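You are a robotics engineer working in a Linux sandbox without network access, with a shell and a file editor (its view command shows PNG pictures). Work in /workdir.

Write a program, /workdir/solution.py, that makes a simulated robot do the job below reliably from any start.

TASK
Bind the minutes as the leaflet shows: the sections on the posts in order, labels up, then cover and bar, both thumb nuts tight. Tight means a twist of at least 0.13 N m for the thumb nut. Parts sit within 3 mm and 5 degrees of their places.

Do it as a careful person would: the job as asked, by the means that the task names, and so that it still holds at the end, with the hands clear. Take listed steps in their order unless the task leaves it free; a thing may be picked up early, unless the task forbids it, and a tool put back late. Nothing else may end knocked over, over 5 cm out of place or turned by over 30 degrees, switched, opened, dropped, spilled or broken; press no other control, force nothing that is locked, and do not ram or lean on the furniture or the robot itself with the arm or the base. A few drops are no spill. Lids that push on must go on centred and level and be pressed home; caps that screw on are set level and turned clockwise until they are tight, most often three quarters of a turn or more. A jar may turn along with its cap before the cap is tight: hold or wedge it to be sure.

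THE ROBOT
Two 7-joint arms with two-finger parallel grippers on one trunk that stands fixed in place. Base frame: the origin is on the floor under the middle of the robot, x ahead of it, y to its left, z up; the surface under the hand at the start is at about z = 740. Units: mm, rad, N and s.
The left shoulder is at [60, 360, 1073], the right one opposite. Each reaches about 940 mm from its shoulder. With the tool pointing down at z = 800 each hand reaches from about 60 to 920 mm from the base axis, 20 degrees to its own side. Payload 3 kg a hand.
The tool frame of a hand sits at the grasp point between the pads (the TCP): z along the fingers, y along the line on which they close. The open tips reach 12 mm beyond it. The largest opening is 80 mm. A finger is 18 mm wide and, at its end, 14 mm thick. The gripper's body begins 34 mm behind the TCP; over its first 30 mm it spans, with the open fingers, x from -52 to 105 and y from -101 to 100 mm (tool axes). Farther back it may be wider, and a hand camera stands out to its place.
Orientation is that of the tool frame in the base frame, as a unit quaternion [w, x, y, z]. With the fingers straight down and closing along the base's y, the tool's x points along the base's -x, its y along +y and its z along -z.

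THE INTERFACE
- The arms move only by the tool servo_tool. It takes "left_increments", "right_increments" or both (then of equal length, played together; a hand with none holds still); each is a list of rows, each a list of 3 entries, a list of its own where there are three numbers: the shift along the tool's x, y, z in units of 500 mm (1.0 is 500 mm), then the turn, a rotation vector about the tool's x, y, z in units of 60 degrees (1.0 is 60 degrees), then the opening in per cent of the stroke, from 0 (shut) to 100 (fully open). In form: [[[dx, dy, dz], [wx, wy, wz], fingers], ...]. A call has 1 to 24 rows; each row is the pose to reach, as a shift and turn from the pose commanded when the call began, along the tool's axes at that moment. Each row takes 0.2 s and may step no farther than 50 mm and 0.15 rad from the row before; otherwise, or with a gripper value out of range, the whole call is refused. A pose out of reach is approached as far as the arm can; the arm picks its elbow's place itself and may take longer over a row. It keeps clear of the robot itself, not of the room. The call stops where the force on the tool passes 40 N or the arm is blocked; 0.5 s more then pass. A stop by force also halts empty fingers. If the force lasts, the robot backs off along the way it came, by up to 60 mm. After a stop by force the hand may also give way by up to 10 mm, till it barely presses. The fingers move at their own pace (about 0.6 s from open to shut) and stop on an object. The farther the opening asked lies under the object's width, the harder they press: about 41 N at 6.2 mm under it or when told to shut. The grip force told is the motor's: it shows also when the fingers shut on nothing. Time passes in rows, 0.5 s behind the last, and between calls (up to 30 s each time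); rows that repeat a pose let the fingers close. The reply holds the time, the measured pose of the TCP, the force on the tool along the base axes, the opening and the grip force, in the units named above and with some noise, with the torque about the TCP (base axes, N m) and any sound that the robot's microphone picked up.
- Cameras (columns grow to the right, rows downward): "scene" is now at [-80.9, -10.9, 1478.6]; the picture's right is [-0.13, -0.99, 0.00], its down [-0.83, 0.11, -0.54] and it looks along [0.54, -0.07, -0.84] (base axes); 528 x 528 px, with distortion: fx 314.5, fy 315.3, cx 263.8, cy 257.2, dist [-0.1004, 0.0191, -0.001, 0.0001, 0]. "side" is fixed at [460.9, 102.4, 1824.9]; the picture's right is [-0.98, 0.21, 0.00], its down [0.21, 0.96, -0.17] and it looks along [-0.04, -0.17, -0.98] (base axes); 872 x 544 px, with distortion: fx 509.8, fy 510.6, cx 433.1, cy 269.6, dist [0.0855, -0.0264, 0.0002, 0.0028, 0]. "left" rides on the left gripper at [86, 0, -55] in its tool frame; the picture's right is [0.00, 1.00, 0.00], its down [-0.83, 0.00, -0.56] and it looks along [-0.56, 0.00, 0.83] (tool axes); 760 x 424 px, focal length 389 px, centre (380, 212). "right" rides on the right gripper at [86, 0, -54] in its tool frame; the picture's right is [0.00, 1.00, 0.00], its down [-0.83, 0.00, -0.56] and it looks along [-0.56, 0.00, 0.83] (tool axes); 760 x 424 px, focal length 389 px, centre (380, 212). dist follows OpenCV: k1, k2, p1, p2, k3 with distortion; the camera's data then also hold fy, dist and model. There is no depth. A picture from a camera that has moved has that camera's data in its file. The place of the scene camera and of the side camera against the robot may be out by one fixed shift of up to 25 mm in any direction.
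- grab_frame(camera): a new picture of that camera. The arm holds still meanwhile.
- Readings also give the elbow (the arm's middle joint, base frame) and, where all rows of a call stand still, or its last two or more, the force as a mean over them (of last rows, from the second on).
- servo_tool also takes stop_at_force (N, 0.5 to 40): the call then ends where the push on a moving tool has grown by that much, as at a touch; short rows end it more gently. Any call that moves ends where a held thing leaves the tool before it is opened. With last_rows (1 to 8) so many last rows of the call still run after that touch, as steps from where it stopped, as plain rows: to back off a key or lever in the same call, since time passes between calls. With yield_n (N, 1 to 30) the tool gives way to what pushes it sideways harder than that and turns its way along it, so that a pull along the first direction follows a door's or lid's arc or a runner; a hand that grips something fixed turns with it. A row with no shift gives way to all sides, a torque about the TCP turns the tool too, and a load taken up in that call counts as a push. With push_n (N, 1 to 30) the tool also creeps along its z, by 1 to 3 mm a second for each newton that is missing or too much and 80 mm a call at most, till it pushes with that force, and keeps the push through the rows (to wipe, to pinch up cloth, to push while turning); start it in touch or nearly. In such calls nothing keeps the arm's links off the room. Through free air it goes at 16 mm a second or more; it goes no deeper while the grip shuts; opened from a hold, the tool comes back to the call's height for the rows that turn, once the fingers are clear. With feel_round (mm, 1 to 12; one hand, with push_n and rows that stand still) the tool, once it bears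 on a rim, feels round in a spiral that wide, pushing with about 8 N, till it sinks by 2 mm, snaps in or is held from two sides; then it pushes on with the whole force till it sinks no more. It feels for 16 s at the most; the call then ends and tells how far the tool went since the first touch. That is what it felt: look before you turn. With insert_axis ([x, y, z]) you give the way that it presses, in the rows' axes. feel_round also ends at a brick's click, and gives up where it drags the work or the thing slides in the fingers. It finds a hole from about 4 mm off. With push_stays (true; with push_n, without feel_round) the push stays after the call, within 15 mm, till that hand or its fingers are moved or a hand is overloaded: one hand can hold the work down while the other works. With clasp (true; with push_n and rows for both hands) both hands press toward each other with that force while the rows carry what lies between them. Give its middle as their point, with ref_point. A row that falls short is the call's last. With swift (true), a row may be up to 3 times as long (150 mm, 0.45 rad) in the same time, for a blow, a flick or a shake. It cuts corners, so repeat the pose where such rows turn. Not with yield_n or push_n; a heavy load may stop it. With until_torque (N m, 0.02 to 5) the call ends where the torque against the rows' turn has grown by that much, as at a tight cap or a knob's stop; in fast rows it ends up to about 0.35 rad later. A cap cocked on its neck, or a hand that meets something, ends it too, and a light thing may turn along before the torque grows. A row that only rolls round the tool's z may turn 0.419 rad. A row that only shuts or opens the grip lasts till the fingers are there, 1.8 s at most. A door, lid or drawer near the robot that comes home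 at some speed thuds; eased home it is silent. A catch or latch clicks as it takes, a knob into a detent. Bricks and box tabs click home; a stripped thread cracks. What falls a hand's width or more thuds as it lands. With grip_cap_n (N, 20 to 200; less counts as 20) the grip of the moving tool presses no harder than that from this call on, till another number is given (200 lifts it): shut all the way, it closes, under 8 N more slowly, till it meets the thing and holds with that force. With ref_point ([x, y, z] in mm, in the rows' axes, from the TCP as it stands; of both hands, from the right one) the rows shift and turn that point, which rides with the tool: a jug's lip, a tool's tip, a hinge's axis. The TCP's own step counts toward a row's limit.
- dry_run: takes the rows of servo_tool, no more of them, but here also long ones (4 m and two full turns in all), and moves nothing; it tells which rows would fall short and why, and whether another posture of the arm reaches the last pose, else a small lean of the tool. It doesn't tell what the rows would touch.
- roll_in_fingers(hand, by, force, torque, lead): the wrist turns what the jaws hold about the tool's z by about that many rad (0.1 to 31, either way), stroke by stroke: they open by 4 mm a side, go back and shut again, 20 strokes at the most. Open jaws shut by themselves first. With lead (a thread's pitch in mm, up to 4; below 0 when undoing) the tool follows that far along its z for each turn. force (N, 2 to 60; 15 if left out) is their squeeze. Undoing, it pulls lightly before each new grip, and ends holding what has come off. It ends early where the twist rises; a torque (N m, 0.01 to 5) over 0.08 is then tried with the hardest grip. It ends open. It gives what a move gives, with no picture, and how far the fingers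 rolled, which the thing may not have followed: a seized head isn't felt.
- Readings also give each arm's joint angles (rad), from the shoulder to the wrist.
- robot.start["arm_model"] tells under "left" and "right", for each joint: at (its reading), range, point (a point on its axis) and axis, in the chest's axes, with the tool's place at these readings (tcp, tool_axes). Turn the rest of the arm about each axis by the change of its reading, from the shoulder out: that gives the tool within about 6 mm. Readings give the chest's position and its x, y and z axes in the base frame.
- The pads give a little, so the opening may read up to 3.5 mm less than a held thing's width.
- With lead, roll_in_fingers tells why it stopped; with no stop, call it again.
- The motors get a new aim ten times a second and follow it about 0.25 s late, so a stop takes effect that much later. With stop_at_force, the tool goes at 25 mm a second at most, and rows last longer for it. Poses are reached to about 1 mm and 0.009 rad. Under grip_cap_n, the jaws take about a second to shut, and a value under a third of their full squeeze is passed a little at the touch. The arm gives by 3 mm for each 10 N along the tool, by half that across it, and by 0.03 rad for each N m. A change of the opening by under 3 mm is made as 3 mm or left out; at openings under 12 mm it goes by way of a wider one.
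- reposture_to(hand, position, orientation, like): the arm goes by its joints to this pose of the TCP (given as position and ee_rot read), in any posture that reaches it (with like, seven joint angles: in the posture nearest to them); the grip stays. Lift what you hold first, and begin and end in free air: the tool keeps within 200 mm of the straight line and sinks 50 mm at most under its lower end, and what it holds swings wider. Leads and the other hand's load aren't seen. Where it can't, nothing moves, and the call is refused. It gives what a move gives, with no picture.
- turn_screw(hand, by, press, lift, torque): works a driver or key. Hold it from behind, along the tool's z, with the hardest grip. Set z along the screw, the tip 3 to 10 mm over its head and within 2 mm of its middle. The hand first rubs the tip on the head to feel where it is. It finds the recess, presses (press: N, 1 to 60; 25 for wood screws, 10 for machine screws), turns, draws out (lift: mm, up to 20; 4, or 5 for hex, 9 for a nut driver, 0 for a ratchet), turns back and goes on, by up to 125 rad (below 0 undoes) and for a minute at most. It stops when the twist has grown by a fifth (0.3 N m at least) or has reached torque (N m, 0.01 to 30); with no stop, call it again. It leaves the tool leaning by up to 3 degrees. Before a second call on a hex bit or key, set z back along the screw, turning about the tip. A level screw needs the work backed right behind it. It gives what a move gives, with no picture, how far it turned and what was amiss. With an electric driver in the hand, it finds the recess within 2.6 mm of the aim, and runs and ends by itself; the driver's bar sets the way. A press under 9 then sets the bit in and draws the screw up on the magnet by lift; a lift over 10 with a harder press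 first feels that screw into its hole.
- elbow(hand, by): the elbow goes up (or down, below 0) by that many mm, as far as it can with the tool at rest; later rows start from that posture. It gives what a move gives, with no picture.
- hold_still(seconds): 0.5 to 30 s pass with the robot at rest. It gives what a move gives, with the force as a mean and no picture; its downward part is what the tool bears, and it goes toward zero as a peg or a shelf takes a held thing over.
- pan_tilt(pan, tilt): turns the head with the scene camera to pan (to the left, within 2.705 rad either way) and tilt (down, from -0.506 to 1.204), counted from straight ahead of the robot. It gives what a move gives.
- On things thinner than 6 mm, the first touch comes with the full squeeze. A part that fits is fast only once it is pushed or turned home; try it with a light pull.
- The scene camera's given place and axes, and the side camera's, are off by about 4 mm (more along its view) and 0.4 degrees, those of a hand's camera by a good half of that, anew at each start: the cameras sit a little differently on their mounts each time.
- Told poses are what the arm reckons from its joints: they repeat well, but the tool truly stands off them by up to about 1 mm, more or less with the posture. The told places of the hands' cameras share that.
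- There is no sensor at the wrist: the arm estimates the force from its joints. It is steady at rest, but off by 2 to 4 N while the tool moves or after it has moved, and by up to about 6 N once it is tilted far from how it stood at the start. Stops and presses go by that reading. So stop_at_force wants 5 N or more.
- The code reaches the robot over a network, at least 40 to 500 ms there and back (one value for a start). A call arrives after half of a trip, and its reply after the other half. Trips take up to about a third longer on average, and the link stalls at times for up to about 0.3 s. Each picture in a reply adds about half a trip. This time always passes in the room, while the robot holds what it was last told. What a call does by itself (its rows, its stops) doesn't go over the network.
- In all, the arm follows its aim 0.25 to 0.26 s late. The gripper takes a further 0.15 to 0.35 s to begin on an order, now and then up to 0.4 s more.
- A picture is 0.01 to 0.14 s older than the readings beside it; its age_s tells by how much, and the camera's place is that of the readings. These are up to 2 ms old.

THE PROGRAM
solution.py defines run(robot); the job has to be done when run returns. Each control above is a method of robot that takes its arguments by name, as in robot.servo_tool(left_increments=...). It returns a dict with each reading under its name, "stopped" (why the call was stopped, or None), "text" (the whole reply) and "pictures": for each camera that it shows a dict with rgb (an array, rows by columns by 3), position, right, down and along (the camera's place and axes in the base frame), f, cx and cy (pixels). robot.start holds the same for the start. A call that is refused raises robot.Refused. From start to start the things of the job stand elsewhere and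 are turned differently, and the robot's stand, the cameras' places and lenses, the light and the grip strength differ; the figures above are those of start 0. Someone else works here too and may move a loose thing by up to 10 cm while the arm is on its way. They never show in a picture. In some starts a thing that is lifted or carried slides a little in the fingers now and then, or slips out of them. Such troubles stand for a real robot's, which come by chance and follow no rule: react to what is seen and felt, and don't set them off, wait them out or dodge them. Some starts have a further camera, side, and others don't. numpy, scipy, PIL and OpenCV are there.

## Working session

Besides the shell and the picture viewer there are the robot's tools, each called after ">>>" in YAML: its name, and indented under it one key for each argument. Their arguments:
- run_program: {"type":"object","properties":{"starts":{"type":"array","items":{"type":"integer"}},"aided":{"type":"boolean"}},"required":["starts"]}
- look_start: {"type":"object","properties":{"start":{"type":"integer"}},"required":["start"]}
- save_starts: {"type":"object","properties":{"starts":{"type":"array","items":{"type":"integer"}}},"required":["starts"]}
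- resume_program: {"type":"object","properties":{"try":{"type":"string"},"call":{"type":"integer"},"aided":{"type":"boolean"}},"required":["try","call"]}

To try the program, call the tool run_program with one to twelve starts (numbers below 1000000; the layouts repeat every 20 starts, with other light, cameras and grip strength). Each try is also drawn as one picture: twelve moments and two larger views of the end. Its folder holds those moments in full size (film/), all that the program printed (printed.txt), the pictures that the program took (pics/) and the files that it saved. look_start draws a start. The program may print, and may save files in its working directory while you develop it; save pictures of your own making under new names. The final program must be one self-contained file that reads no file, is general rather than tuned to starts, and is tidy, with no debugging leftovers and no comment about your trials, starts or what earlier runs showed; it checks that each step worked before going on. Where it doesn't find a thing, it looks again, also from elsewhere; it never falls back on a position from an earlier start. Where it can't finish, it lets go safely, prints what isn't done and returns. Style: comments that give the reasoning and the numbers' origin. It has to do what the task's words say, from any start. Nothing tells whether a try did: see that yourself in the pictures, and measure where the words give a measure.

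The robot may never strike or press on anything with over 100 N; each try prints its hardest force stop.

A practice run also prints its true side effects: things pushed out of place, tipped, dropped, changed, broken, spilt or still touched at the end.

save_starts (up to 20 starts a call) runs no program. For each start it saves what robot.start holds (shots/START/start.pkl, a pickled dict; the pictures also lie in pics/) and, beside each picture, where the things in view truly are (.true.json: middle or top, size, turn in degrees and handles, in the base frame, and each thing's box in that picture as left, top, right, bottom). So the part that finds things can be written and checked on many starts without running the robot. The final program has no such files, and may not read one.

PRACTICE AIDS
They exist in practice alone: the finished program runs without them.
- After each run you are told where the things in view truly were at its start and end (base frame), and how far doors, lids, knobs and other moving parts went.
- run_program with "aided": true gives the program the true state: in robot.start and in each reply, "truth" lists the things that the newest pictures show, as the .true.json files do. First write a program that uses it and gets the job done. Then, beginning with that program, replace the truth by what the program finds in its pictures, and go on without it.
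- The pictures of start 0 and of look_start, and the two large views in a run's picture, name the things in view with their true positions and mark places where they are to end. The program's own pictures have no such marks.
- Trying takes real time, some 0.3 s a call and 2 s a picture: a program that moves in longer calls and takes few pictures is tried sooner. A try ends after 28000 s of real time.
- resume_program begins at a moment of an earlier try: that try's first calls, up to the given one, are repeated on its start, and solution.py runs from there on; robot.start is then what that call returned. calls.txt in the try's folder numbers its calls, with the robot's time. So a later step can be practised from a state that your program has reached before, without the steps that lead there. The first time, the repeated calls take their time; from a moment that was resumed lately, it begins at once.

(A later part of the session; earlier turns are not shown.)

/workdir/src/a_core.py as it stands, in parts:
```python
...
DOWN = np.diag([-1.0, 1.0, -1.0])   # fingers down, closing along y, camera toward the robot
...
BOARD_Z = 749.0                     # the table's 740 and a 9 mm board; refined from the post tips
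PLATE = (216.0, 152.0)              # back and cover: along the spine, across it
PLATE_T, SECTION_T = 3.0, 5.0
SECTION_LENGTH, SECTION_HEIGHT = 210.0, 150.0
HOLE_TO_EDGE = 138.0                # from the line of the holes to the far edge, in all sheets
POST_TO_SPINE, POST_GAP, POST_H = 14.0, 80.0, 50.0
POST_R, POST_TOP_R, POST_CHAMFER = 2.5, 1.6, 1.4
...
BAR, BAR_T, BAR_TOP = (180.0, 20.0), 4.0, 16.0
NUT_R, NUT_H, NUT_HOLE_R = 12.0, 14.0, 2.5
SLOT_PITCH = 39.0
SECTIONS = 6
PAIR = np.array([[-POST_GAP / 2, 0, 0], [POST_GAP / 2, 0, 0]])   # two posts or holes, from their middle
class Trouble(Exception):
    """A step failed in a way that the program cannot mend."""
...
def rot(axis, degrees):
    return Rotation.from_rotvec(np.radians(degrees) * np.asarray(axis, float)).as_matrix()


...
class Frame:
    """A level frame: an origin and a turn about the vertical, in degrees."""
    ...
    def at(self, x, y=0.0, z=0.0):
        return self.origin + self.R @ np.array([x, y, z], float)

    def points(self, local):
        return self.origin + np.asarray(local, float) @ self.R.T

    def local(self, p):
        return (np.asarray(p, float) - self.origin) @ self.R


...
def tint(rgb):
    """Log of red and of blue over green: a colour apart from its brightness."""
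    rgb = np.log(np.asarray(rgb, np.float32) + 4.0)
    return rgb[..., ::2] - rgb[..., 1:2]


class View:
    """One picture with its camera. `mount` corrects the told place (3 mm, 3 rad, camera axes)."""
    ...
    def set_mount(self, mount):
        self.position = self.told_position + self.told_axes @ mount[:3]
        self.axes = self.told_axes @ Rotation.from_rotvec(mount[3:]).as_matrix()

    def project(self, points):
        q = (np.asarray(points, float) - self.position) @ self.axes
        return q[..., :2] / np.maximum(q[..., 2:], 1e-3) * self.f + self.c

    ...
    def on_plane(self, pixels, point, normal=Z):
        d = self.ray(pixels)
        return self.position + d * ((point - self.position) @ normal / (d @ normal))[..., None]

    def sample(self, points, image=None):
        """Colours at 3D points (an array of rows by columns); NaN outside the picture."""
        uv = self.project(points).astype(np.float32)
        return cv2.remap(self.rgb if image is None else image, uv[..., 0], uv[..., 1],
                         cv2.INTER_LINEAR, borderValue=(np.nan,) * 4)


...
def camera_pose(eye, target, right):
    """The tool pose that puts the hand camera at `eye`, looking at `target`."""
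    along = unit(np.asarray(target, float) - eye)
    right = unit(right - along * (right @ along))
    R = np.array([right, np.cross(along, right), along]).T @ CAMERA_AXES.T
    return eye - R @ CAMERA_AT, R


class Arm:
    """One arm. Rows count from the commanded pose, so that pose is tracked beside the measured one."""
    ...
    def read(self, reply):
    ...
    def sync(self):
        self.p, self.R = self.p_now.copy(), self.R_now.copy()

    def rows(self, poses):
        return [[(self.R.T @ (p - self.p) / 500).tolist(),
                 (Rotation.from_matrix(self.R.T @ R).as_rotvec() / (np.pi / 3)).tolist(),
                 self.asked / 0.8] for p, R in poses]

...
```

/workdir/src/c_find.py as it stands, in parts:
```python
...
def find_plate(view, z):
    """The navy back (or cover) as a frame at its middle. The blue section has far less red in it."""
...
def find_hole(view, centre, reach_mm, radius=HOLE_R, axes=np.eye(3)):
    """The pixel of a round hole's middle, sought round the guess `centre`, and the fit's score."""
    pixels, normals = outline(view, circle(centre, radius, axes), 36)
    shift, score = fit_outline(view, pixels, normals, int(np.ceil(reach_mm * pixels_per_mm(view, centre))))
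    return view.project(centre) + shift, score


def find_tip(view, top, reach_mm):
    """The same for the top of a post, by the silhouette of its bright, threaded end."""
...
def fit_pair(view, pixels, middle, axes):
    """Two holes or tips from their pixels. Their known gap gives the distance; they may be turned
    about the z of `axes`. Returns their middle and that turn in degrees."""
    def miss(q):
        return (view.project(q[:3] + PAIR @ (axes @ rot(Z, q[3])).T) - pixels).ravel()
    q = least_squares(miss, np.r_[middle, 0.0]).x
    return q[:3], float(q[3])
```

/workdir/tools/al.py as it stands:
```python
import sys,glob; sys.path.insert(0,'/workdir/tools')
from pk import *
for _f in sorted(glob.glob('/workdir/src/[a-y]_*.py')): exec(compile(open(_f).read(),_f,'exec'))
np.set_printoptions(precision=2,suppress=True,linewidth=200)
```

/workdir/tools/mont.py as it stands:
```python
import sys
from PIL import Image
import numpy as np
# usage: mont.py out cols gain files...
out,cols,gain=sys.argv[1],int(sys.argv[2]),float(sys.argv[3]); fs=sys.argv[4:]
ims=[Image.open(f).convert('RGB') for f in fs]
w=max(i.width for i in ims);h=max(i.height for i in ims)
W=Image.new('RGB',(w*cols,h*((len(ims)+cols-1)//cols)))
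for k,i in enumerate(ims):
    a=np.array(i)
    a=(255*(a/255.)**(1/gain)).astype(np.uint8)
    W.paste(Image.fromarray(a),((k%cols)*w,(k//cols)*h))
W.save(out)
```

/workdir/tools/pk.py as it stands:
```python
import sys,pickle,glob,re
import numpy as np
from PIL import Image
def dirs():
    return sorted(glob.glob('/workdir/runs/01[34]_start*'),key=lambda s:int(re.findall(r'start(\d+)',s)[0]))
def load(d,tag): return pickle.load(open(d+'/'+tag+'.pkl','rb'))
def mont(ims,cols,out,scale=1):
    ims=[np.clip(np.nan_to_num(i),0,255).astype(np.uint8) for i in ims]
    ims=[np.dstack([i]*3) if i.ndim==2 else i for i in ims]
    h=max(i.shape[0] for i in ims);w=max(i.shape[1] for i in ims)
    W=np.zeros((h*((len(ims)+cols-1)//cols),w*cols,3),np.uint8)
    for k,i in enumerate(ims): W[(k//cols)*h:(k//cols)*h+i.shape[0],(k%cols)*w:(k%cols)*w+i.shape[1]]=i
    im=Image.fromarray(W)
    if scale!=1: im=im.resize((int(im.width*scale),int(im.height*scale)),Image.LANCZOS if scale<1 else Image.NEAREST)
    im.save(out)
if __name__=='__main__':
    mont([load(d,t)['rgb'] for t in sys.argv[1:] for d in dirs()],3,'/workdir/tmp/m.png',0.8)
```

```bash
cd /workdir; cat >> src/c_find.py <<'E'


# The direction of each colour in the plane of tint(), in degrees; they lie 26 or more apart.
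HUES = {"red": -15, "orange": -58, "yellow": -84, "green": -128, "blue": 151, "purple": 48, "navy": 100}


def hue_gaps(red, blue):
    """Degrees between a tint and each of HUES, along the last axis."""
    hue = np.degrees(np.arctan2(blue, red))[..., None]
    return np.abs((hue - np.array(list(HUES.values())) + 180) % 360 - 180)


def read_leaflet(view, foot):
    """The sections' colours in the leaflet's order, or None. `foot` is a frame on the line before
    which the leaflet stands. Each step draws the new sheet in full colour, the older ones pale."""
    rows, columns = np.indices(view.light.shape)
    pixels = np.dstack([columns, rows])
    behind = foot.local(view.on_plane(pixels, foot.at(0, 0, SECTION_HEIGHT + 15)))[..., 0] > -25
    strength, name = np.hypot(view.red, view.blue), np.argmin(hue_gaps(view.red, view.blue), -1)
    places = []
    for k in range(SECTIONS):
        mask = behind & (name == k) & (strength > 0.3)
        if mask.sum() < 200:
            return None
        mask = ndimage.binary_opening(mask & (strength > 0.7 * np.percentile(strength[mask], 90)))
        labels, count = ndimage.label(mask)
        largest = labels == 1 + np.argmax(np.bincount(labels.ravel(), minlength=2)[1:])
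        if count == 0 or largest.sum() < 150:
            return None
        page = view.on_plane(pixels[largest].mean(0), foot.at(40), foot.R @ LEAFLET_NORMAL)
        places.append(foot.local(page)[1:] * [-1, 1])          # to the right and up, for a reader
    # The six steps fill two rows of three; the page may stand askew, so find the rows' slope first.
    def rows_at(turn):
        turned = np.array(places) @ rot(Z, turn)[:2, :2]
        by_height = np.argsort(-turned[:, 1]).reshape(2, 3)
        spread = np.ptp(turned[by_height, 1], axis=1).max()
        return spread, [k for row in by_height for k in row[np.argsort(turned[row, 0])]]
    spread, order = min(rows_at(turn) for turn in range(-25, 26))
    return [list(HUES)[k] for k in order] if spread < 20 else None


def edge_map(view, frame, reach_x, reach_y, navy=False):
    """How well the top edge of an upright sheet fits at each place of a level frame, from 0 to 1.
    A section shows its white pages there, the cover its navy. Returns ys, xs and the map."""
    length, width = (PLATE[0], PLATE_T) if navy else (SECTION_LENGTH, SECTION_T)
    half = int(length / 4)
    xs = 2.0 * np.arange(-half - reach_x // 2, half + reach_x // 2 + 1)
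    ys = 0.5 * np.arange(-2 * reach_y - 20, 2 * reach_y + 21)
    grid = frame.points(np.dstack([*np.meshgrid(xs, ys), np.zeros((len(ys), len(xs)))]))
    level = view.sample(grid, 100 * view.blue if navy else view.smooth.min(-1))
    side = int(width + 3)
    ridge = np.nan_to_num(np.minimum(level - np.roll(level, side, 0), level - np.roll(level, -side, 0)))
    ridge = np.maximum(ridge, 0) / (np.abs(ridge) + 12.0)
    fit = ndimage.uniform_filter(ndimage.uniform_filter1d(ridge, 3, 0), (int(2 * width) - 3, 2 * half + 1))
    return ys[20:-20], xs[half:-half], fit[20:-20, half:-half]


def find_edge(view, guess, reach_x, reach_y, navy=False):
    """The frame at the middle of one sheet's top edge, and the fit's score."""
    best = None
    for turn in (0.0, -1.0, 1.0):
        frame = Frame(guess.origin, guess.yaw + turn)
        ys, xs, fit = edge_map(view, frame, reach_x, reach_y, navy)
        i, j = np.unravel_index(np.argmax(fit), fit.shape)
        if best is None or fit[i, j] > best[1] + 0.02:
            best = Frame(frame.at(xs[j], ys[i]), frame.yaw), float(fit[i, j])
    return best


def find_edges(view, guess):
    """The top edges of all sections in the rack, the nearest to the binder first."""
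    best = 0.0, []
    for turn in np.arange(-12.0, 12.1, 1.0):
        frame = Frame(guess.origin, guess.yaw + turn)
        ys, xs, fit = edge_map(view, frame, 100, 220)
        profile = fit.max(1)
        peaks = np.flatnonzero((profile == ndimage.maximum_filter1d(profile, 81)) & (profile > 0.3))
        peaks = np.sort(peaks[np.argsort(-profile[peaks])[:SECTIONS]])[::-1]
        if profile[peaks].sum() > best[0]:
            best = profile[peaks].sum(), [Frame(frame.at(xs[np.argmax(fit[i])], ys[i]), frame.yaw) for i in peaks]
    return best[1]


def face_and_tab(view, edge):
    """From the label's side: the tint of a section's face, and the x of its index tab's middle."""
    xs = np.arange(-100.0, 101.0, 2.0)
    face, above = (view.sample(edge.points([[[x, SECTION_T / 2, z] for x in xs] for z in zs]), view.smooth)
                   for zs in ((-6, -9, -12), (5, 6.5, 8)))
    colour = np.nanmedian(tint(face).reshape(-1, 2), 0)
    gap = np.nan_to_num(np.linalg.norm(tint(above) - colour, axis=-1).mean(0), nan=1.0)
    return colour, xs[np.argmin(ndimage.uniform_filter1d(gap, int(TAB_WIDTH / 2), mode="constant", cval=1.0))]
E
python - <<'E'
s=open('src/a_core.py').read()
s=s.replace('''SLOT_PITCH = 39.0
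''','''SLOT_PITCH, TAB_WIDTH = 39.0, 35.0
LEAFLET_NORMAL = np.array([-0.82, 0.0, 0.57])   # it leans back by 35 degrees
''')
open('src/a_core.py','w').write(s)
E
cat > tools/t8.py <<'E'
from al import *
import time
for d in dirs():
    s=load(d,'leaflet'); th={t['name']:t for t in s['truth']}
    B=Frame([*th['binding board']['centre'][:2],749])
    t=time.time();o=read_leaflet(View(s),Frame(B.at(175)));t1=time.time()
    E=find_edges(View(load(d,'rack')),Frame(B.at(35,-257,150)));t2=time.time()
    print(d[-2:],o,len(E),*[B.local(e.origin)[:2].round() for e in E],E[0].yaw,round(t1-t,1),round(t2-t1,1))
    o=[]
    for tag,k in (('slot0',0),('slot3',3),('slot6',6)):
        e,sc=find_edge(View(load(d,tag)),Frame(B.at(20,-140-39*k,150+2*(k==6))),10,12,k==6); o+=[B.local(e.origin)[:2],e.yaw,round(sc,2)]
    e,sc=find_edge(View(load(d,'rack')),Frame(B.at(20,-140-39*6,152)),10,12,True); o+=[B.local(e.origin)[:2],e.yaw,round(sc,2)]
    print('    ',*o,[face_and_tab(View(load(d,'rack')),e)[1] for e in E[4:]])
E
python tools/t8.py
```

```text
t0 ['orange', 'purple', 'blue', 'green', 'yellow', 'red'] 6 [  17. -143.] [  21. -182.] [  21. -220.] [  21. -258.] [   1. -296.] [  21. -336.] 0.0 0.1 0.5
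     [  28.  -140.5] 0.0 0.68 [  30.  -258.5] 0.0 0.68 [  22.  -374.5] 0.0 0.62 [  20. -372.] 0.0 0.08 [np.float64(84.0), np.float64(-50.0)]
t1 ['orange', 'purple', 'blue', 'green', 'yellow', 'red'] 6 [  19. -142.] [  21. -180.] [  21. -220.] [  21. -258.] [  -5. -297.] [  21. -336.] 0.0 0.1 0.6
     [  30.  -141.5] 0.0 0.7 [  30.  -258.5] 0.0 0.63 [  26.  -375.5] 0.0 0.62 [  22. -373.] 0.0 0.14 [np.float64(84.0), np.float64(-52.0)]
t2 ['orange', 'purple', 'blue', 'green', 'yellow', 'red'] 6 [  15. -140.] [  23. -179.] [  23. -218.] [  23. -257.] [  11. -296.] [  23. -334.] 0.0 0.1 0.6
     [  26.  -139.5] 0.0 0.62 [  28.  -257.5] 0.0 0.67 [  26. -374.] 0.0 0.63 [  24.  -370.5] 0.0 0.14 [np.float64(84.0), np.float64(-52.0)]
t3 ['orange', 'purple', 'blue', 'green', 'yellow', 'red'] 6 [  19. -142.] [  21. -182.] [  21. -220.] [  21. -260.] [   3. -298.] [  21. -337.] 0.0 0.1 0.6
     [  22.  -142.5] 0.0 0.68 [  30.  -259.5] 0.0 0.69 [  26. -376.] 0.0 0.6 [  22.  -373.5] 0.0 0.07 [np.float64(84.0), np.float64(-52.0)]
t4 ['orange', 'purple', 'blue', 'green', 'yellow', 'red'] 6 [   1. -138.] [  19. -176.] [  17. -215.] [  19. -254.] [  17. -292.] [  17. -330.] 0.0 0.1 0.6
     [  30. -137.] 0.0 0.6 [  30.  -253.5] 0.0 0.65 [  24.  -370.5] 0.0 0.6 [  22.  -365.5] 0.0 0.11 [np.float64(84.0), np.float64(-50.0)]
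t5 ['orange', 'purple', 'blue', 'green', 'yellow', 'red'] 6 [   9. -142.] [  21. -180.] [  21. -219.] [  23. -257.] [  21. -296.] [  21. -334.] 0.0 0.1 0.6
     [  30. -140.] 0.0 0.64 [  22. -257.] 0.0 0.67 [  24. -374.] 0.0 0.63 [  22.  -364.5] 0.0 0.08 [np.float64(84.0), np.float64(-48.0)]
t6 ['orange', 'purple', 'blue', 'green', 'yellow', 'red'] 6 [  21. -145.] [  19. -183.] [  21. -221.] [  21. -259.] [  17. -297.] [  21. -335.] 0.0 0.1 0.6
     [  30.  -141.5] 0.0 0.66 [  30.  -258.5] 0.0 0.66 [  26. -376.] 0.0 0.57 [  28. -366.] 0.0 0.08 [np.float64(84.0), np.float64(-52.0)]
t7 ['orange', 'purple', 'blue', 'green', 'yellow', 'red'] 6 [  15. -142.] [  19. -182.] [  21. -220.] [  21. -259.] [  21. -298.] [  21. -337.] 0.0 0.1 0.6
     [  20.  -141.5] 0.0 0.6 [  30. -259.] 0.0 0.68 [  22. -376.] 0.0 0.62 [  20.  -373.5] 0.0 0.12 [np.float64(84.0), np.float64(-52.0)]
t8 ['orange', 'purple', 'blue', 'green', 'yellow', 'red'] 6 [  13. -140.] [  21. -179.] [  21. -218.] [  21. -256.] [   5. -294.] [  21. -334.] 0.0 0.1 0.6
     [  30.  -139.5] 0.0 0.64 [  30. -256.] 0.0 0.68 [  26. -373.] 0.0 0.58 [  20. -368.] 0.0 0.06 [np.float64(84.0), np.float64(-50.0)]
```

```bash
cd /workdir; python - <<'E'
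s=open('src/a_core.py').read()
i=s.index('    def rows(self, poses):')
s=s[:i]+'''    def rows(self, poses, openings):
        return [[(self.R.T @ (p - self.p) / 500).tolist(),
                 (Rotation.from_matrix(self.R.T @ R).as_rotvec() / (np.pi / 3)).tolist(),
                 opening / 0.8] for (p, R), opening in zip(poses, openings)]

    def play(self, poses, openings=None, **options):
        """Runs poses as rows; returns why it stopped, or None."""
        openings = [self.asked] * len(poses) if openings is None else list(openings)
        for i in range(0, len(poses), 24):
            part = poses[i:i + 24]
            rows = self.rows(part, openings[i:i + 24])
            self.read(self.robot.servo_tool(**{self.side + "_increments": rows}, **options))
            self.p, self.R = np.array(part[-1][0], float), part[-1][1]
            self.asked = float(openings[i:i + 24][-1])
            # The arm gives by 3 mm for 10 N; what is beyond that, it could not reach.
            short = np.linalg.norm(self.p_now - self.p) > 3 + 0.3 * np.linalg.norm(self.force)
            if self.reply["stopped"] or short:
                self.sync()
                return self.reply["stopped"] or "fell short"
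        return None

    def steps(self, way, step, turn):
        poses, (p0, R0) = [], (self.p, self.R)
        for p, R in way:
            w = Rotation.from_matrix(R0.T @ R).as_rotvec()
            n = max(1, int(np.ceil(max(np.linalg.norm(p - p0) / step, np.linalg.norm(w) / turn))))
            poses += [(p0 + (p - p0) * k / n, R0 @ Rotation.from_rotvec(w * k / n).as_matrix())
                      for k in range(1, n + 1)]
            p0, R0 = p, R
        return poses

    def follow(self, way, step=40.0, turn=0.13, settle=0, **options):
        """Straight lines through (position, orientation) pairs; `settle` repeats the last row."""
        poses = self.steps(way, step, turn)
        return self.play(poses + poses[-1:] * settle, **options)

    def go(self, p, R=None, **options):
        return self.follow([(np.array(p, float), self.R if R is None else R)], **options)

    def travel(self, p, R, height, **options):
        """Up to `height` if it is lower, over, and down to the pose. It has to get there."""
        top = max(height, p[2])
        way = [(np.r_[self.p[:2], top], self.R)] if self.p[2] < top - 1 else []
        stopped = self.follow(way + [(np.r_[p[:2], top], R), (np.array(p, float), R)], **options)
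        if stopped and self.go(p, R, step=20.0):
            raise Trouble(f"the {self.side} hand did not get to {np.round(p)}: {stopped}")

    def reaches(self, p, R):
        reply = self.robot.dry_run(**{self.side + "_increments": self.rows([(p, R)], [self.asked])})
        return reply

    def fingers(self, opening, rows=2, **options):
        return self.play([(self.p, self.R)] * rows, [opening] * rows, **options)

    def look(self):
        reply = self.robot.grab_frame(camera=self.side)
        return View(reply["pictures"][self.side], self.mount)
'''
open('src/a_core.py','w').write(s)
E
cat > src/d_job.py <<'E'


# ---------------------------------------------------------------- the job

HIGH = 1120.0           # a hand at this height clears the leaflet, the tallest thing here
CARRY = 326.0           # over the board: a hanging sheet's foot is then 25 mm over the other tabs
HOOK_TILT = 35.0        # steeper, a hole's rim slides off the post's flat top
ROOM = 300.0            # from the posts to the rack, for the tilted hand and its wrist
ACROSS = rot(Z, -90) @ DOWN     # fingers down, closing along x, camera on the left


class Job:
    def __init__(self, robot):
        self.robot = robot
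        self.left, self.right = Arm(robot, "left"), Arm(robot, "right")
        self.floor = BOARD_Z        # height of the board's top
        self.stack = PLATE_T        # height of what lies on the posts, with the back
        self.posts = None           # frame between the two tips; its y points to the spine
        self.home = None            # where that frame was at first
        self.bar = None             # frame on the bar's top, on its rests
        self.slots = {}             # colour: (frame on the top edge, x of the tab)

    # ------------------------------------------------------------ looking round

    def look_from(self, arm, eye, target, right=Y, height=0.0, **options):
        arm.travel(*camera_pose(np.array(eye, float), target, right), height, **options)
        return arm.look()

    def park(self, arm):
        side = 1.0 if arm is self.left else -1.0
        arm.travel(np.array([420.0, 430.0 * side, HIGH]), DOWN, HIGH)

    def find_back(self):
        self.park(self.right)
        self.left.fingers(80.0)
        for x, y in ((480, 80), (480, -60), (600, 60), (380, 60), (480, 220)):
            view = self.look_from(self.left, [x - 100, y, self.floor + 480], [x, y, self.floor], height=HIGH)
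            plate = find_plate(view, self.floor + PLATE_T)
            if plate is not None:
                self.posts = Frame(plate.at(0, PLATE[1] / 2 - POST_TO_SPINE, POST_H - PLATE_T), plate.yaw)
                return
        raise Trouble("the binder's back is not in sight")

    def tips_in(self, view, reach):
        found = [find_tip(view, top, reach) for top in self.posts.points(PAIR)]
        return np.array([pixel for pixel, _ in found]), min(score for _, score in found)

    def calibrate(self):
        """The left camera sits some mm off its told place, and the posts want half a mm. Seen from
        four sides, the two tips tell both where they are and where the camera is."""
        P, views, pixels = self.posts, [], []
        for p, R in ((P.at(15, 0, 45), P.R @ DOWN), (P.at(0, -15, 45), P.R @ ACROSS),
                     (P.at(-15, 0, 45), P.R @ rot(Z, -150) @ DOWN), self.watch_pose()):
            self.left.travel(p, R, P.origin[2] + (45 if views else 150), settle=3)
            view = self.left.look()
            tips, score = self.tips_in(view, 8.0)
            if score > 0.5:
                views.append(view)
                pixels.append(tips)
        if len(views) < 3:
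            return False

        def miss(q):
            tips = Frame(q[6:9], q[9]).points(PAIR)
            for view in views:
                view.set_mount(q[:6])
            seen = np.ravel([view.project(tips) - at for view, at in zip(views, pixels)])
            # In units of what is to be expected: 0.5 px, and 2.5 mm and 0.004 rad for the mount.
            return np.r_[seen / 0.5, q[:3] / 2.5, q[3:6] / 0.004, (q[8] - BOARD_Z - POST_H) / 2.0]
        fit = least_squares(miss, np.r_[np.zeros(6), P.origin, P.yaw], x_scale="jac")
        print("calibration", fit.x.round(3), np.abs(fit.fun).max().round(1))
        if np.abs(fit.fun).max() > 5:
            return False
        self.left.mount, self.posts = fit.x[:6], Frame(fit.x[6:9], fit.x[9])
        self.floor = fit.x[8] - POST_H
        return True

    def board(self, x, y, z=0.0):
        """A point over the board, counted from the posts' first place."""
        return self.home.at(x, y, z - POST_H)

    def survey_left(self):
        """Views of the board's left part, where the bar and the nuts lie; each from a new place."""
        for x, y, z in ((-15, 150, 430), (40, 220, 380), (40, 60, 380), (-60, 220, 400), (-60, 30, 430)):
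            yield self.look_from(self.left, self.board(x - 70, y, z), self.board(x, y), self.home.R @ Y,
                                 self.floor + 200)

    def find_bar(self):
        for view in self.survey_left():
            self.bar = find_bar(view, self.floor + BAR_TOP)
            if self.bar is not None:
                return view
        raise Trouble("the bar is not in sight")

    def find_nuts(self, count):
        nuts = []
        for view in self.survey_left():
            seen = find_nuts(view, self.floor + NUT_H)
            nuts = seen + [old for old in nuts if all(np.linalg.norm(old - new) > NUT_R for new in seen)]
            if len(nuts) >= count:
                break
        return nuts[:count]

    def read_order(self):
        for x, y, z in ((-85, -50, 410), (-120, 20, 440), (-120, -120, 440), (-160, -50, 480)):
            view = self.look_from(self.left, self.board(x, y, z), self.board(295, y, 150), self.home.R @ Y,
                                  self.floor + 300)
            order = read_leaflet(view, self.leaflet_foot())
            if order:
                return order
        raise Trouble("the leaflet could not be read")

    def leaflet_foot(self):
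        """The leaflet stands behind the board, whose far edge is 125 mm from the binder's middle."""
        return Frame(self.board(140, 0), self.home.yaw)

    def read_rack(self):
        """Which colour stands in which slot. The cover is in the slot that shows no white pages."""
        guess = Frame(self.board(-15, -320, SECTION_HEIGHT), self.home.yaw)
        for x, y in ((-25, 200), (-50, 160), (10, 240), (-25, 100)):
            view = self.look_from(self.right, guess.at(x, y, 255), guess.at(x + 30, y - 190), guess.R @ Y, HIGH)
            edges = find_edges(view, guess)
            if len(edges) < SECTIONS:
                continue
            first = edges[0]
            local = first.local([edge.origin for edge in edges])
            index = np.round(-local[:, 1] / SLOT_PITCH).astype(int)
            if np.abs(local[:, 1] + index * SLOT_PITCH).max() > 8 or index[-1] > SECTIONS:
                continue
            middle = np.median(local[:, 0])
            edges = [Frame(first.at(middle, y), first.yaw) for y in local[:, 1]]
            colours, tabs = zip(*(face_and_tab(view, edge) for edge in edges))
            gaps = hue_gaps(*np.transpose(colours))[:, :SECTIONS]
            which, names = linear_sum_assignment(np.nan_to_num(gaps, nan=180.0) ** 2)
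            print("rack", local[:, :2].round().tolist(), gaps[which, names].round(), tabs)
            if gaps[which, names].max() < 40:
                self.slots = {list(HUES)[n]: (edges[k], tabs[k]) for k, n in zip(which, names)}
                free = min(set(range(SECTIONS + 1)) - set(index))
                self.slots["navy"] = Frame(first.at(middle, -free * SLOT_PITCH, 2), first.yaw), None
                return
        raise Trouble("the sections in the rack could not be told apart")

    # ------------------------------------------------------------ the binder on the board

    def watch_pose(self):
        """From here the left camera looks along the holes of a tilted sheet, clear of the right hand."""
        return camera_pose(self.posts.at(0, 118, 130), self.posts.at(0, -12, 0), self.posts.R @ X)

    def measure_posts(self, reach=5.0):
        """A steep look, so that the tips stand against plain card and not against a label."""
        for x, y, more in ((0, 45, 0), (0, 20, 8), (20, -10, 15)):
            P = self.posts
            view = self.look_from(self.left, P.at(x, y, 125), P.at(x, y - 60), P.R @ X, P.origin[2] + 45, settle=3)
            tips, score = self.tips_in(view, reach + more)
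            seen, turn = fit_pair(view, tips, P.origin, P.R)
            print("posts", (seen - P.origin).round(1), round(turn, 2), round(score, 2))
            if score > 0.5 and abs(seen[2] - P.origin[2]) < 2.0:
                self.posts = Frame(view.on_plane(tips, P.origin).mean(0), P.yaw + turn)
                return view
        raise Trouble("the posts are not in sight")

    def push_back(self, distance):
        """The back lies loose. Two fingertips push it by its posts, away from the rack."""
        P, R = self.posts, self.home.R @ ACROSS
        self.left.fingers(POST_GAP - 14.0)          # a fingertip is 14 thick and 18 wide
        self.left.travel(P.at(0, -20, -24), R, P.origin[2] + 45)
        way = self.home.R @ Y
        stopped = self.left.go(P.at(0, -9 - POST_R, -24) + distance * way, step=8.0)
        self.posts = Frame(self.left.p + (9 + POST_R) * way + 24 * Z, self.home.yaw)
        self.left.follow([(self.left.p - 8 * way, R), (self.left.p - 8 * way + 80 * Z, R)])
        self.left.fingers(80.0)
        self.measure_posts(8.0)

    # ------------------------------------------------------------ sheets

    def pick_sheet(self, colour):
        """Takes a sheet by its top edge, beside the tab. Returns the x of that grip on the sheet."""
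        edge, tab = self.slots[colour]
        navy = colour == "navy"
        self.right.fingers(80.0)
        for x, reach_x, reach_y in ((-25, 0, 10), (-25, 110, 14), (20, 110, 18)):
            view = self.look_from(self.right, edge.at(x, 0, 255), edge.at(x + 35), edge.R @ Y, self.floor + CARRY)
            seen, score = find_edge(view, edge, reach_x, reach_y, navy)
            print("edge", edge.local(seen.origin).round(1), round(score, 2))
            if score > 0.4:
                break
        else:
            raise Trouble(f"the {colour} sheet is not in its slot")
        clear = TAB_WIDTH / 2 + 9 + 6           # half a tab, half a finger and a margin
        grip = 0.0 if navy or abs(tab) > clear else tab - np.sign(tab or 1) * clear
        self.right.asked = 22.0                 # the open fingers then fit between the neighbours
        self.right.travel(seen.at(grip, 0, 35), seen.R @ DOWN, self.floor + CARRY)
        self.right.go(seen.at(grip, 0, -9), step=15.0, settle=1)
        self.right.fingers(0.0, rows=4)
        print("grip", self.right.opening, self.right.force)
        self.right.go(np.r_[self.right.p[:2], self.floor + CARRY], step=25.0)
        return grip

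    def see_holes(self, mouth, axes, thickness, reach):
        """The middle between the held sheet's holes, on its underside, and the sheet's turn."""
        view = self.left.look()
        top = mouth + thickness * axes[:, 2]
        found = [find_hole(view, top + axes @ p, reach, axes=axes) for p in PAIR]
        middle, turn = fit_pair(view, np.array([pixel for pixel, _ in found]), top, axes)
        score = min(score for _, score in found)
        print("holes", self.posts.local(middle - thickness * axes[:, 2]).round(1), (middle - top).round(1), round(turn, 2), round(score, 2), self.right.force)
        if score < 0.4 or np.linalg.norm(middle - top) > 2 * reach:
            return None, 0.0
        return middle - thickness * axes[:, 2], turn

    def hook(self, grip, thickness):
        """Sets the holes of the held sheet on the tips, guided by the left camera."""
        P, hand = self.posts, self.right
        axes = P.R @ rot(X, -HOOK_TILT)             # of the sheet: along the spine, to it, its normal
        R = P.R @ rot(X, 90 - HOOK_TILT) @ DOWN
        lever = axes @ [grip, 9 - HOLE_TO_EDGE, thickness / 2]      # from the holes to the hand
        hand.follow([(np.r_[P.at(grip, -170)[:2], hand.p[2]], hand.R), (P.at(0, -35, 45) + lever, R)])
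        reach = 14.0
        for y, z in ((-2, 17), (1, 4), (1, 4), (1, 4)):
            aim = P.at(0, y, z)
            hand.go(aim + lever, R, step=12.0, settle=3)
            mouth, turn = self.see_holes(aim, axes, thickness, reach)
            if mouth is None:
                return False
            if z < 10 and abs(P.local(mouth)[0]) < 0.4 and abs(turn) < 0.4:
                lever = hand.p - mouth
                break
            level = rot(axes[:, 2], -turn)
            lever, R, reach = level @ (hand.p - mouth), level @ R, 4.0
        # Down till the rim rests on the tips, then toward the hand till it drops over them.
        hand.follow([(P.at(0, 1, -4.4) + lever, R), (P.at(0, -3.1, -5.4) + lever, R)], step=1.5, settle=1)
        mouth, _ = self.see_holes(P.at(0, -1.8, -2.9), axes, thickness, 3.0)
        return mouth is not None and (P.origin - mouth) @ axes[:, 2] > 2.0

    def lower(self):
        """Opens the fingers and lets the sheet's far edge down on the lower one. The sheet turns on
        the tips till it is flat enough to slide down the posts; then the finger is drawn away."""
        P, hand = self.posts, self.right
        hand.play([(hand.p, hand.R)] * 8, np.linspace(8, 80, 8))
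        x = P.local(hand.p)[0]

        def pose(y, z):
            # The edge rests 15 mm from the fingertip. The hand steepens as it sinks, to stay off the board.
            R = P.R @ rot(X, 90 - np.interp(z, (-27, 11, 40), (55, 46, 38))) @ DOWN
            return P.at(x, y, z) + R @ [0, 41, 3], R
        last = self.stack - POST_H + 23             # the finger's corner hangs 20 mm under that point
        way = [pose(-np.interp(z, (-27, 11, 21, 40), (139.5, 137.5, 136.5, 131)), z)
               for z in np.linspace(40, last, 8)]
        hand.follow(way + [pose(-160, last)], step=4.0, turn=0.03)
        hand.follow([(hand.p + 70 * Z, hand.R), (np.r_[P.at(x, -220)[:2], self.floor + CARRY], P.R @ DOWN)])

    def bind(self, colour):
        thickness = PLATE_T if colour == "navy" else SECTION_T
        self.left.travel(*self.watch_pose(), 0.0, settle=3)
        grip = self.pick_sheet(colour)
        if not self.hook(grip, thickness):
            raise Trouble(f"the {colour} sheet did not go on the posts")
        self.lower()
        self.stack += thickness
        self.left.look()
        self.measure_posts()

    def prepare(self):
        self.find_back()
        if not self.calibrate():
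            raise Trouble("the posts could not be measured")
        self.home = self.posts
        self.order = self.read_order()
        print(self.order)
        self.find_bar()
        print("nuts", self.find_nuts(2))
        self.read_rack()
        first = max(self.home.local(edge.origin)[1] for edge, _ in self.slots.values())
        self.push_back(min(first + ROOM, self.home.local(self.bar.origin)[1] - 48))
E
cat > tools/dev.py <<'E'


import pickle, traceback
def save(job, tag):
    d = {k: v for k, v in job.__dict__.items() if k not in ('robot', 'left', 'right')}
    enc = lambda v: ('F', v.origin, v.yaw) if isinstance(v, Frame) else {k: enc(x) for k, x in v.items()} if isinstance(v, dict) else tuple(enc(x) for x in v) if isinstance(v, tuple) else v
    d = enc(d); d['arms'] = [(a.p, a.R, a.asked, a.mount) for a in (job.left, job.right)]
    pickle.dump(d, open(tag + '.pkl', 'wb'))
    print('saved', tag, 'clock', job.robot.hold_still(seconds=0.5)['clock'])
def restore(robot, path):
    job = Job(robot); d = pickle.load(open(path, 'rb'))
    dec = lambda v: (Frame(v[1], v[2]) if len(v) == 3 and isinstance(v[0], str) and v[0] == 'F' else tuple(dec(x) for x in v)) if isinstance(v, tuple) else {k: dec(x) for k, x in v.items()} if isinstance(v, dict) else v
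    for a, s in zip((job.left, job.right), d.pop('arms')): a.p, a.R, a.asked, a.mount = s
    job.__dict__.update(dec(d)); return job
def T(arm, name):
    return [(t['centre'], t.get('yaw'), t.get('tilt'), t.get('foot_top_z')) for t in arm.reply.get('truth', []) if name in t['name']]
np.set_printoptions(precision=2, suppress=True, linewidth=200)
E
cat > tools/x1.py <<'E'
def run(robot):
    job = Job(robot)
    job.prepare(); save(job, 'prepared')
    for c in job.order + ['navy']:
        print('---', c); job.bind(c); save(job, c)
E
cat > mk.sh <<'E'
#!/bin/sh
# usage: mk.sh [experiment]; without one, the final program
cd /workdir
if [ -n "$1" ]; then cat src/[a-y]_*.py tools/dev.py tools/$1.py > solution.py; else cat src/[a-z]_*.py > solution.py; fi
python -m py_compile solution.py
E
chmod +x mk.sh; ./mk.sh x1
```

```text
(no output)
```

>>> run_program:
  starts: [0]

```text
start 0: the program crashed; ended at 127 s after 79 calls; force stops 0; side effects: none; picture: runs/015_start0/film.png
truly, at the start (base frame, mm): orange section middle [408.0, -268.0, 829.0], turned 41.0 degrees; purple section middle [408.0, -385.0, 829.0], turned 40.0 degrees; blue section middle [408.0, -190.0, 829.0], turned 40.0 degrees; green section middle [408.0, -307.0, 829.0], turned 39.0 degrees; yellow section middle [408.0, -229.0, 829.0], turned 38.0 degrees; red section middle [408.0, -346.0, 829.0], turned 38.0 degrees; binder cover middle [408.0, -424.0, 825.0], turned -52.0 degrees; clamp bar middle [418.0, 160.0, 763.0], turned -90.0 degrees; thumb nut middle [484.0, 328.0, 756.0], turned 1.0 degrees; thumb nut middle [319.0, 235.0, 756.0], turned 61.0 degrees; binder back middle [423.0, -30.0, 774.0], turned -90.0 degrees; binder leaflet middle [715.0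, -41.0, 873.0], turned -79.0 degrees; binding board middle [388.0, -50.0, 764.0], turned -90.0 degrees; white lead middle [494.0, -640.0, 743.0]; white plug middle [585.0, -604.0, 747.0], turned -90.0 degrees; white plug middle [585.0, -676.0, 747.0], turned -90.0 degrees
truly, at the end (base frame, mm): orange section middle [423.0, 42.0, 755.0], turned -90.0 degrees; purple section middle [422.0, 42.0, 760.0], turned -90.0 degrees; blue section middle [408.0, -190.0, 829.0], turned 51.0 degrees; green section middle [408.0, -307.0, 829.0], turned 51.0 degrees; yellow section middle [408.0, -229.0, 829.0], turned 50.0 degrees; red section middle [408.0, -346.0, 829.0], turned 50.0 degrees; binder cover middle [408.0, -424.0, 825.0], turned -33.0 degrees; clamp bar middle [418.0, 160.0, 763.0], turned -90.0 degrees; thumb nut middle [484.0, 328.0, 756.0], turned 0.0 degrees; thumb nut middle [319.0, 235.0, 756.0], turned 61.0 degrees; binder back middle [423.0, 48.0, 774.0], turned -90.0 degrees; binding board middle [388.0, -50.0, 764.0], turned -90.0 degrees; binder leaflet middle [715.0, -41.0, 873.0], turned -79.0 degrees
calibration [  2.53   0.91  -2.37   0.     0.    -0.   423.24  31.5  798.68   0.43] 1.0
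['orange', 'purple', 'blue', 'green', 'yellow', 'red']
nuts [array([484.77, 328.71, 762.69]), array([320.08, 234.51, 762.69])]
rack [[0.0, 0.0], [0.0, -39.0], [0.0, -78.0], [2.0, -117.0], [2.0, -156.0], [2.0, -195.0]] [ 4.  1.  8. 14. 10. 18.] (np.float64(-18.0), np.float64(50.0), np.float64(-88.0), np.float64(18.0), np.float64(84.0), np.float64(-50.0))
posts [ 0.4 -0.3 -0.1] -0.04 0.69
saved prepared clock 44.3
--- orange
edge [0.  0.5 0. ] 0.74
grip 4.8 [1.1 0.4 0.6]
holes [-2.6 -3.9 15.2] [-2.6 -2.  -1.8] 0.43 0.63 [ 1.7 -2.1 -1. ]
holes [-0.4  1.   3.7] [-0.4 -0.  -0.3] 0.12 0.62 [ 3.3  0.1 -1.4]
holes [-0.4  1.   3.7] [-0.4 -0.  -0.3] 0.13 0.62 [ 3.3  0.  -1.5]
holes [-0.4  1.   4.5] [-0.4  0.   0.5] 0.12 0.63 [ 3.  -0.4 -2.2]
holes [ 0.6 -1.1 -2.8] [0.6 0.7 0.1] -0.03 0.68 [ 2.3  2.  -0.5]
posts [-0.5  1.1 -0.4] 0.0 0.59
saved orange clock 85.9
--- purple
edge [-0.  1.  0.] 0.79
grip 4.8 [-0.3  0.6  0. ]
holes [-0.9 -4.2 14.9] [-0.9 -2.2 -2.1] 0.57 0.59 [ 1.4 -1.  -1.3]
holes [-0.3  1.1  5.1] [-0.3  0.1  1.1] 0.05 0.58 [ 1.5 -0.6 -1.7]
holes [-0.2 -0.6 -3.2] [-0.2  1.2 -0.3] -0.12 0.62 [2.7 2.2 0.7]
posts [-0.5  0.4 -2.1] 1.16 0.57
Traceback (most recent call last):
  File "solution.py", line 735, in run
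    print('---', c); job.bind(c); save(job, c)
                     ~~~~~~~~^^^
  File "solution.py", line 700, in bind
    self.measure_posts()
    ~~~~~~~~~~~~~~~~~~^^
  File "solution.py", line 592, in measure_posts
    view = self.look_from(self.left, P.at(x, y, 125), P.at(x, y - 60), P.R @ X, P.origin[2] + 45, settle=3)
  File "solution.py", line 465, in look_from
    arm.travel(*camera_pose(np.array(eye, float), target, right), height, **options)
    ~~~~~~~~~~^^^^^^^^^^^^^^^^^^^^^^^^^^^^^^^^^^^^^^^^^^^^^^^^^^^^^^^^^^^^^^^^^^^^^^
  File "solution.py", line 189, in travel
    raise Trouble(f"the {self.side} hand did not get to {np.round(p)}: {stopped}")
<run_path>.Trouble: the left hand did not get to [423.  52. 856.]: fell short
```

```bash
cd /workdir; ls runs/015_start0/pics/*.png | tr '\n' ' ' | sed 's#runs/015_start0/pics/##g'; python tools/mont.py tmp/m.png 3 1.3 $(ls runs/015_start0/pics/*.png | tail -n 12)
```

```text
000_left.png 000_right.png 000_scene.png 000_side.png 004_left.png 007_left.png 009_left.png 012_left.png 014_left.png 017_left.png 019_left.png 021_left.png 024_right.png 033_left.png 039_right.png 049_left.png 051_left.png 053_left.png 055_left.png 058_left.png 064_left.png 067_left.png 073_right.png 082_left.png 084_left.png 087_left.png 093_left.png 096_left.png 
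```

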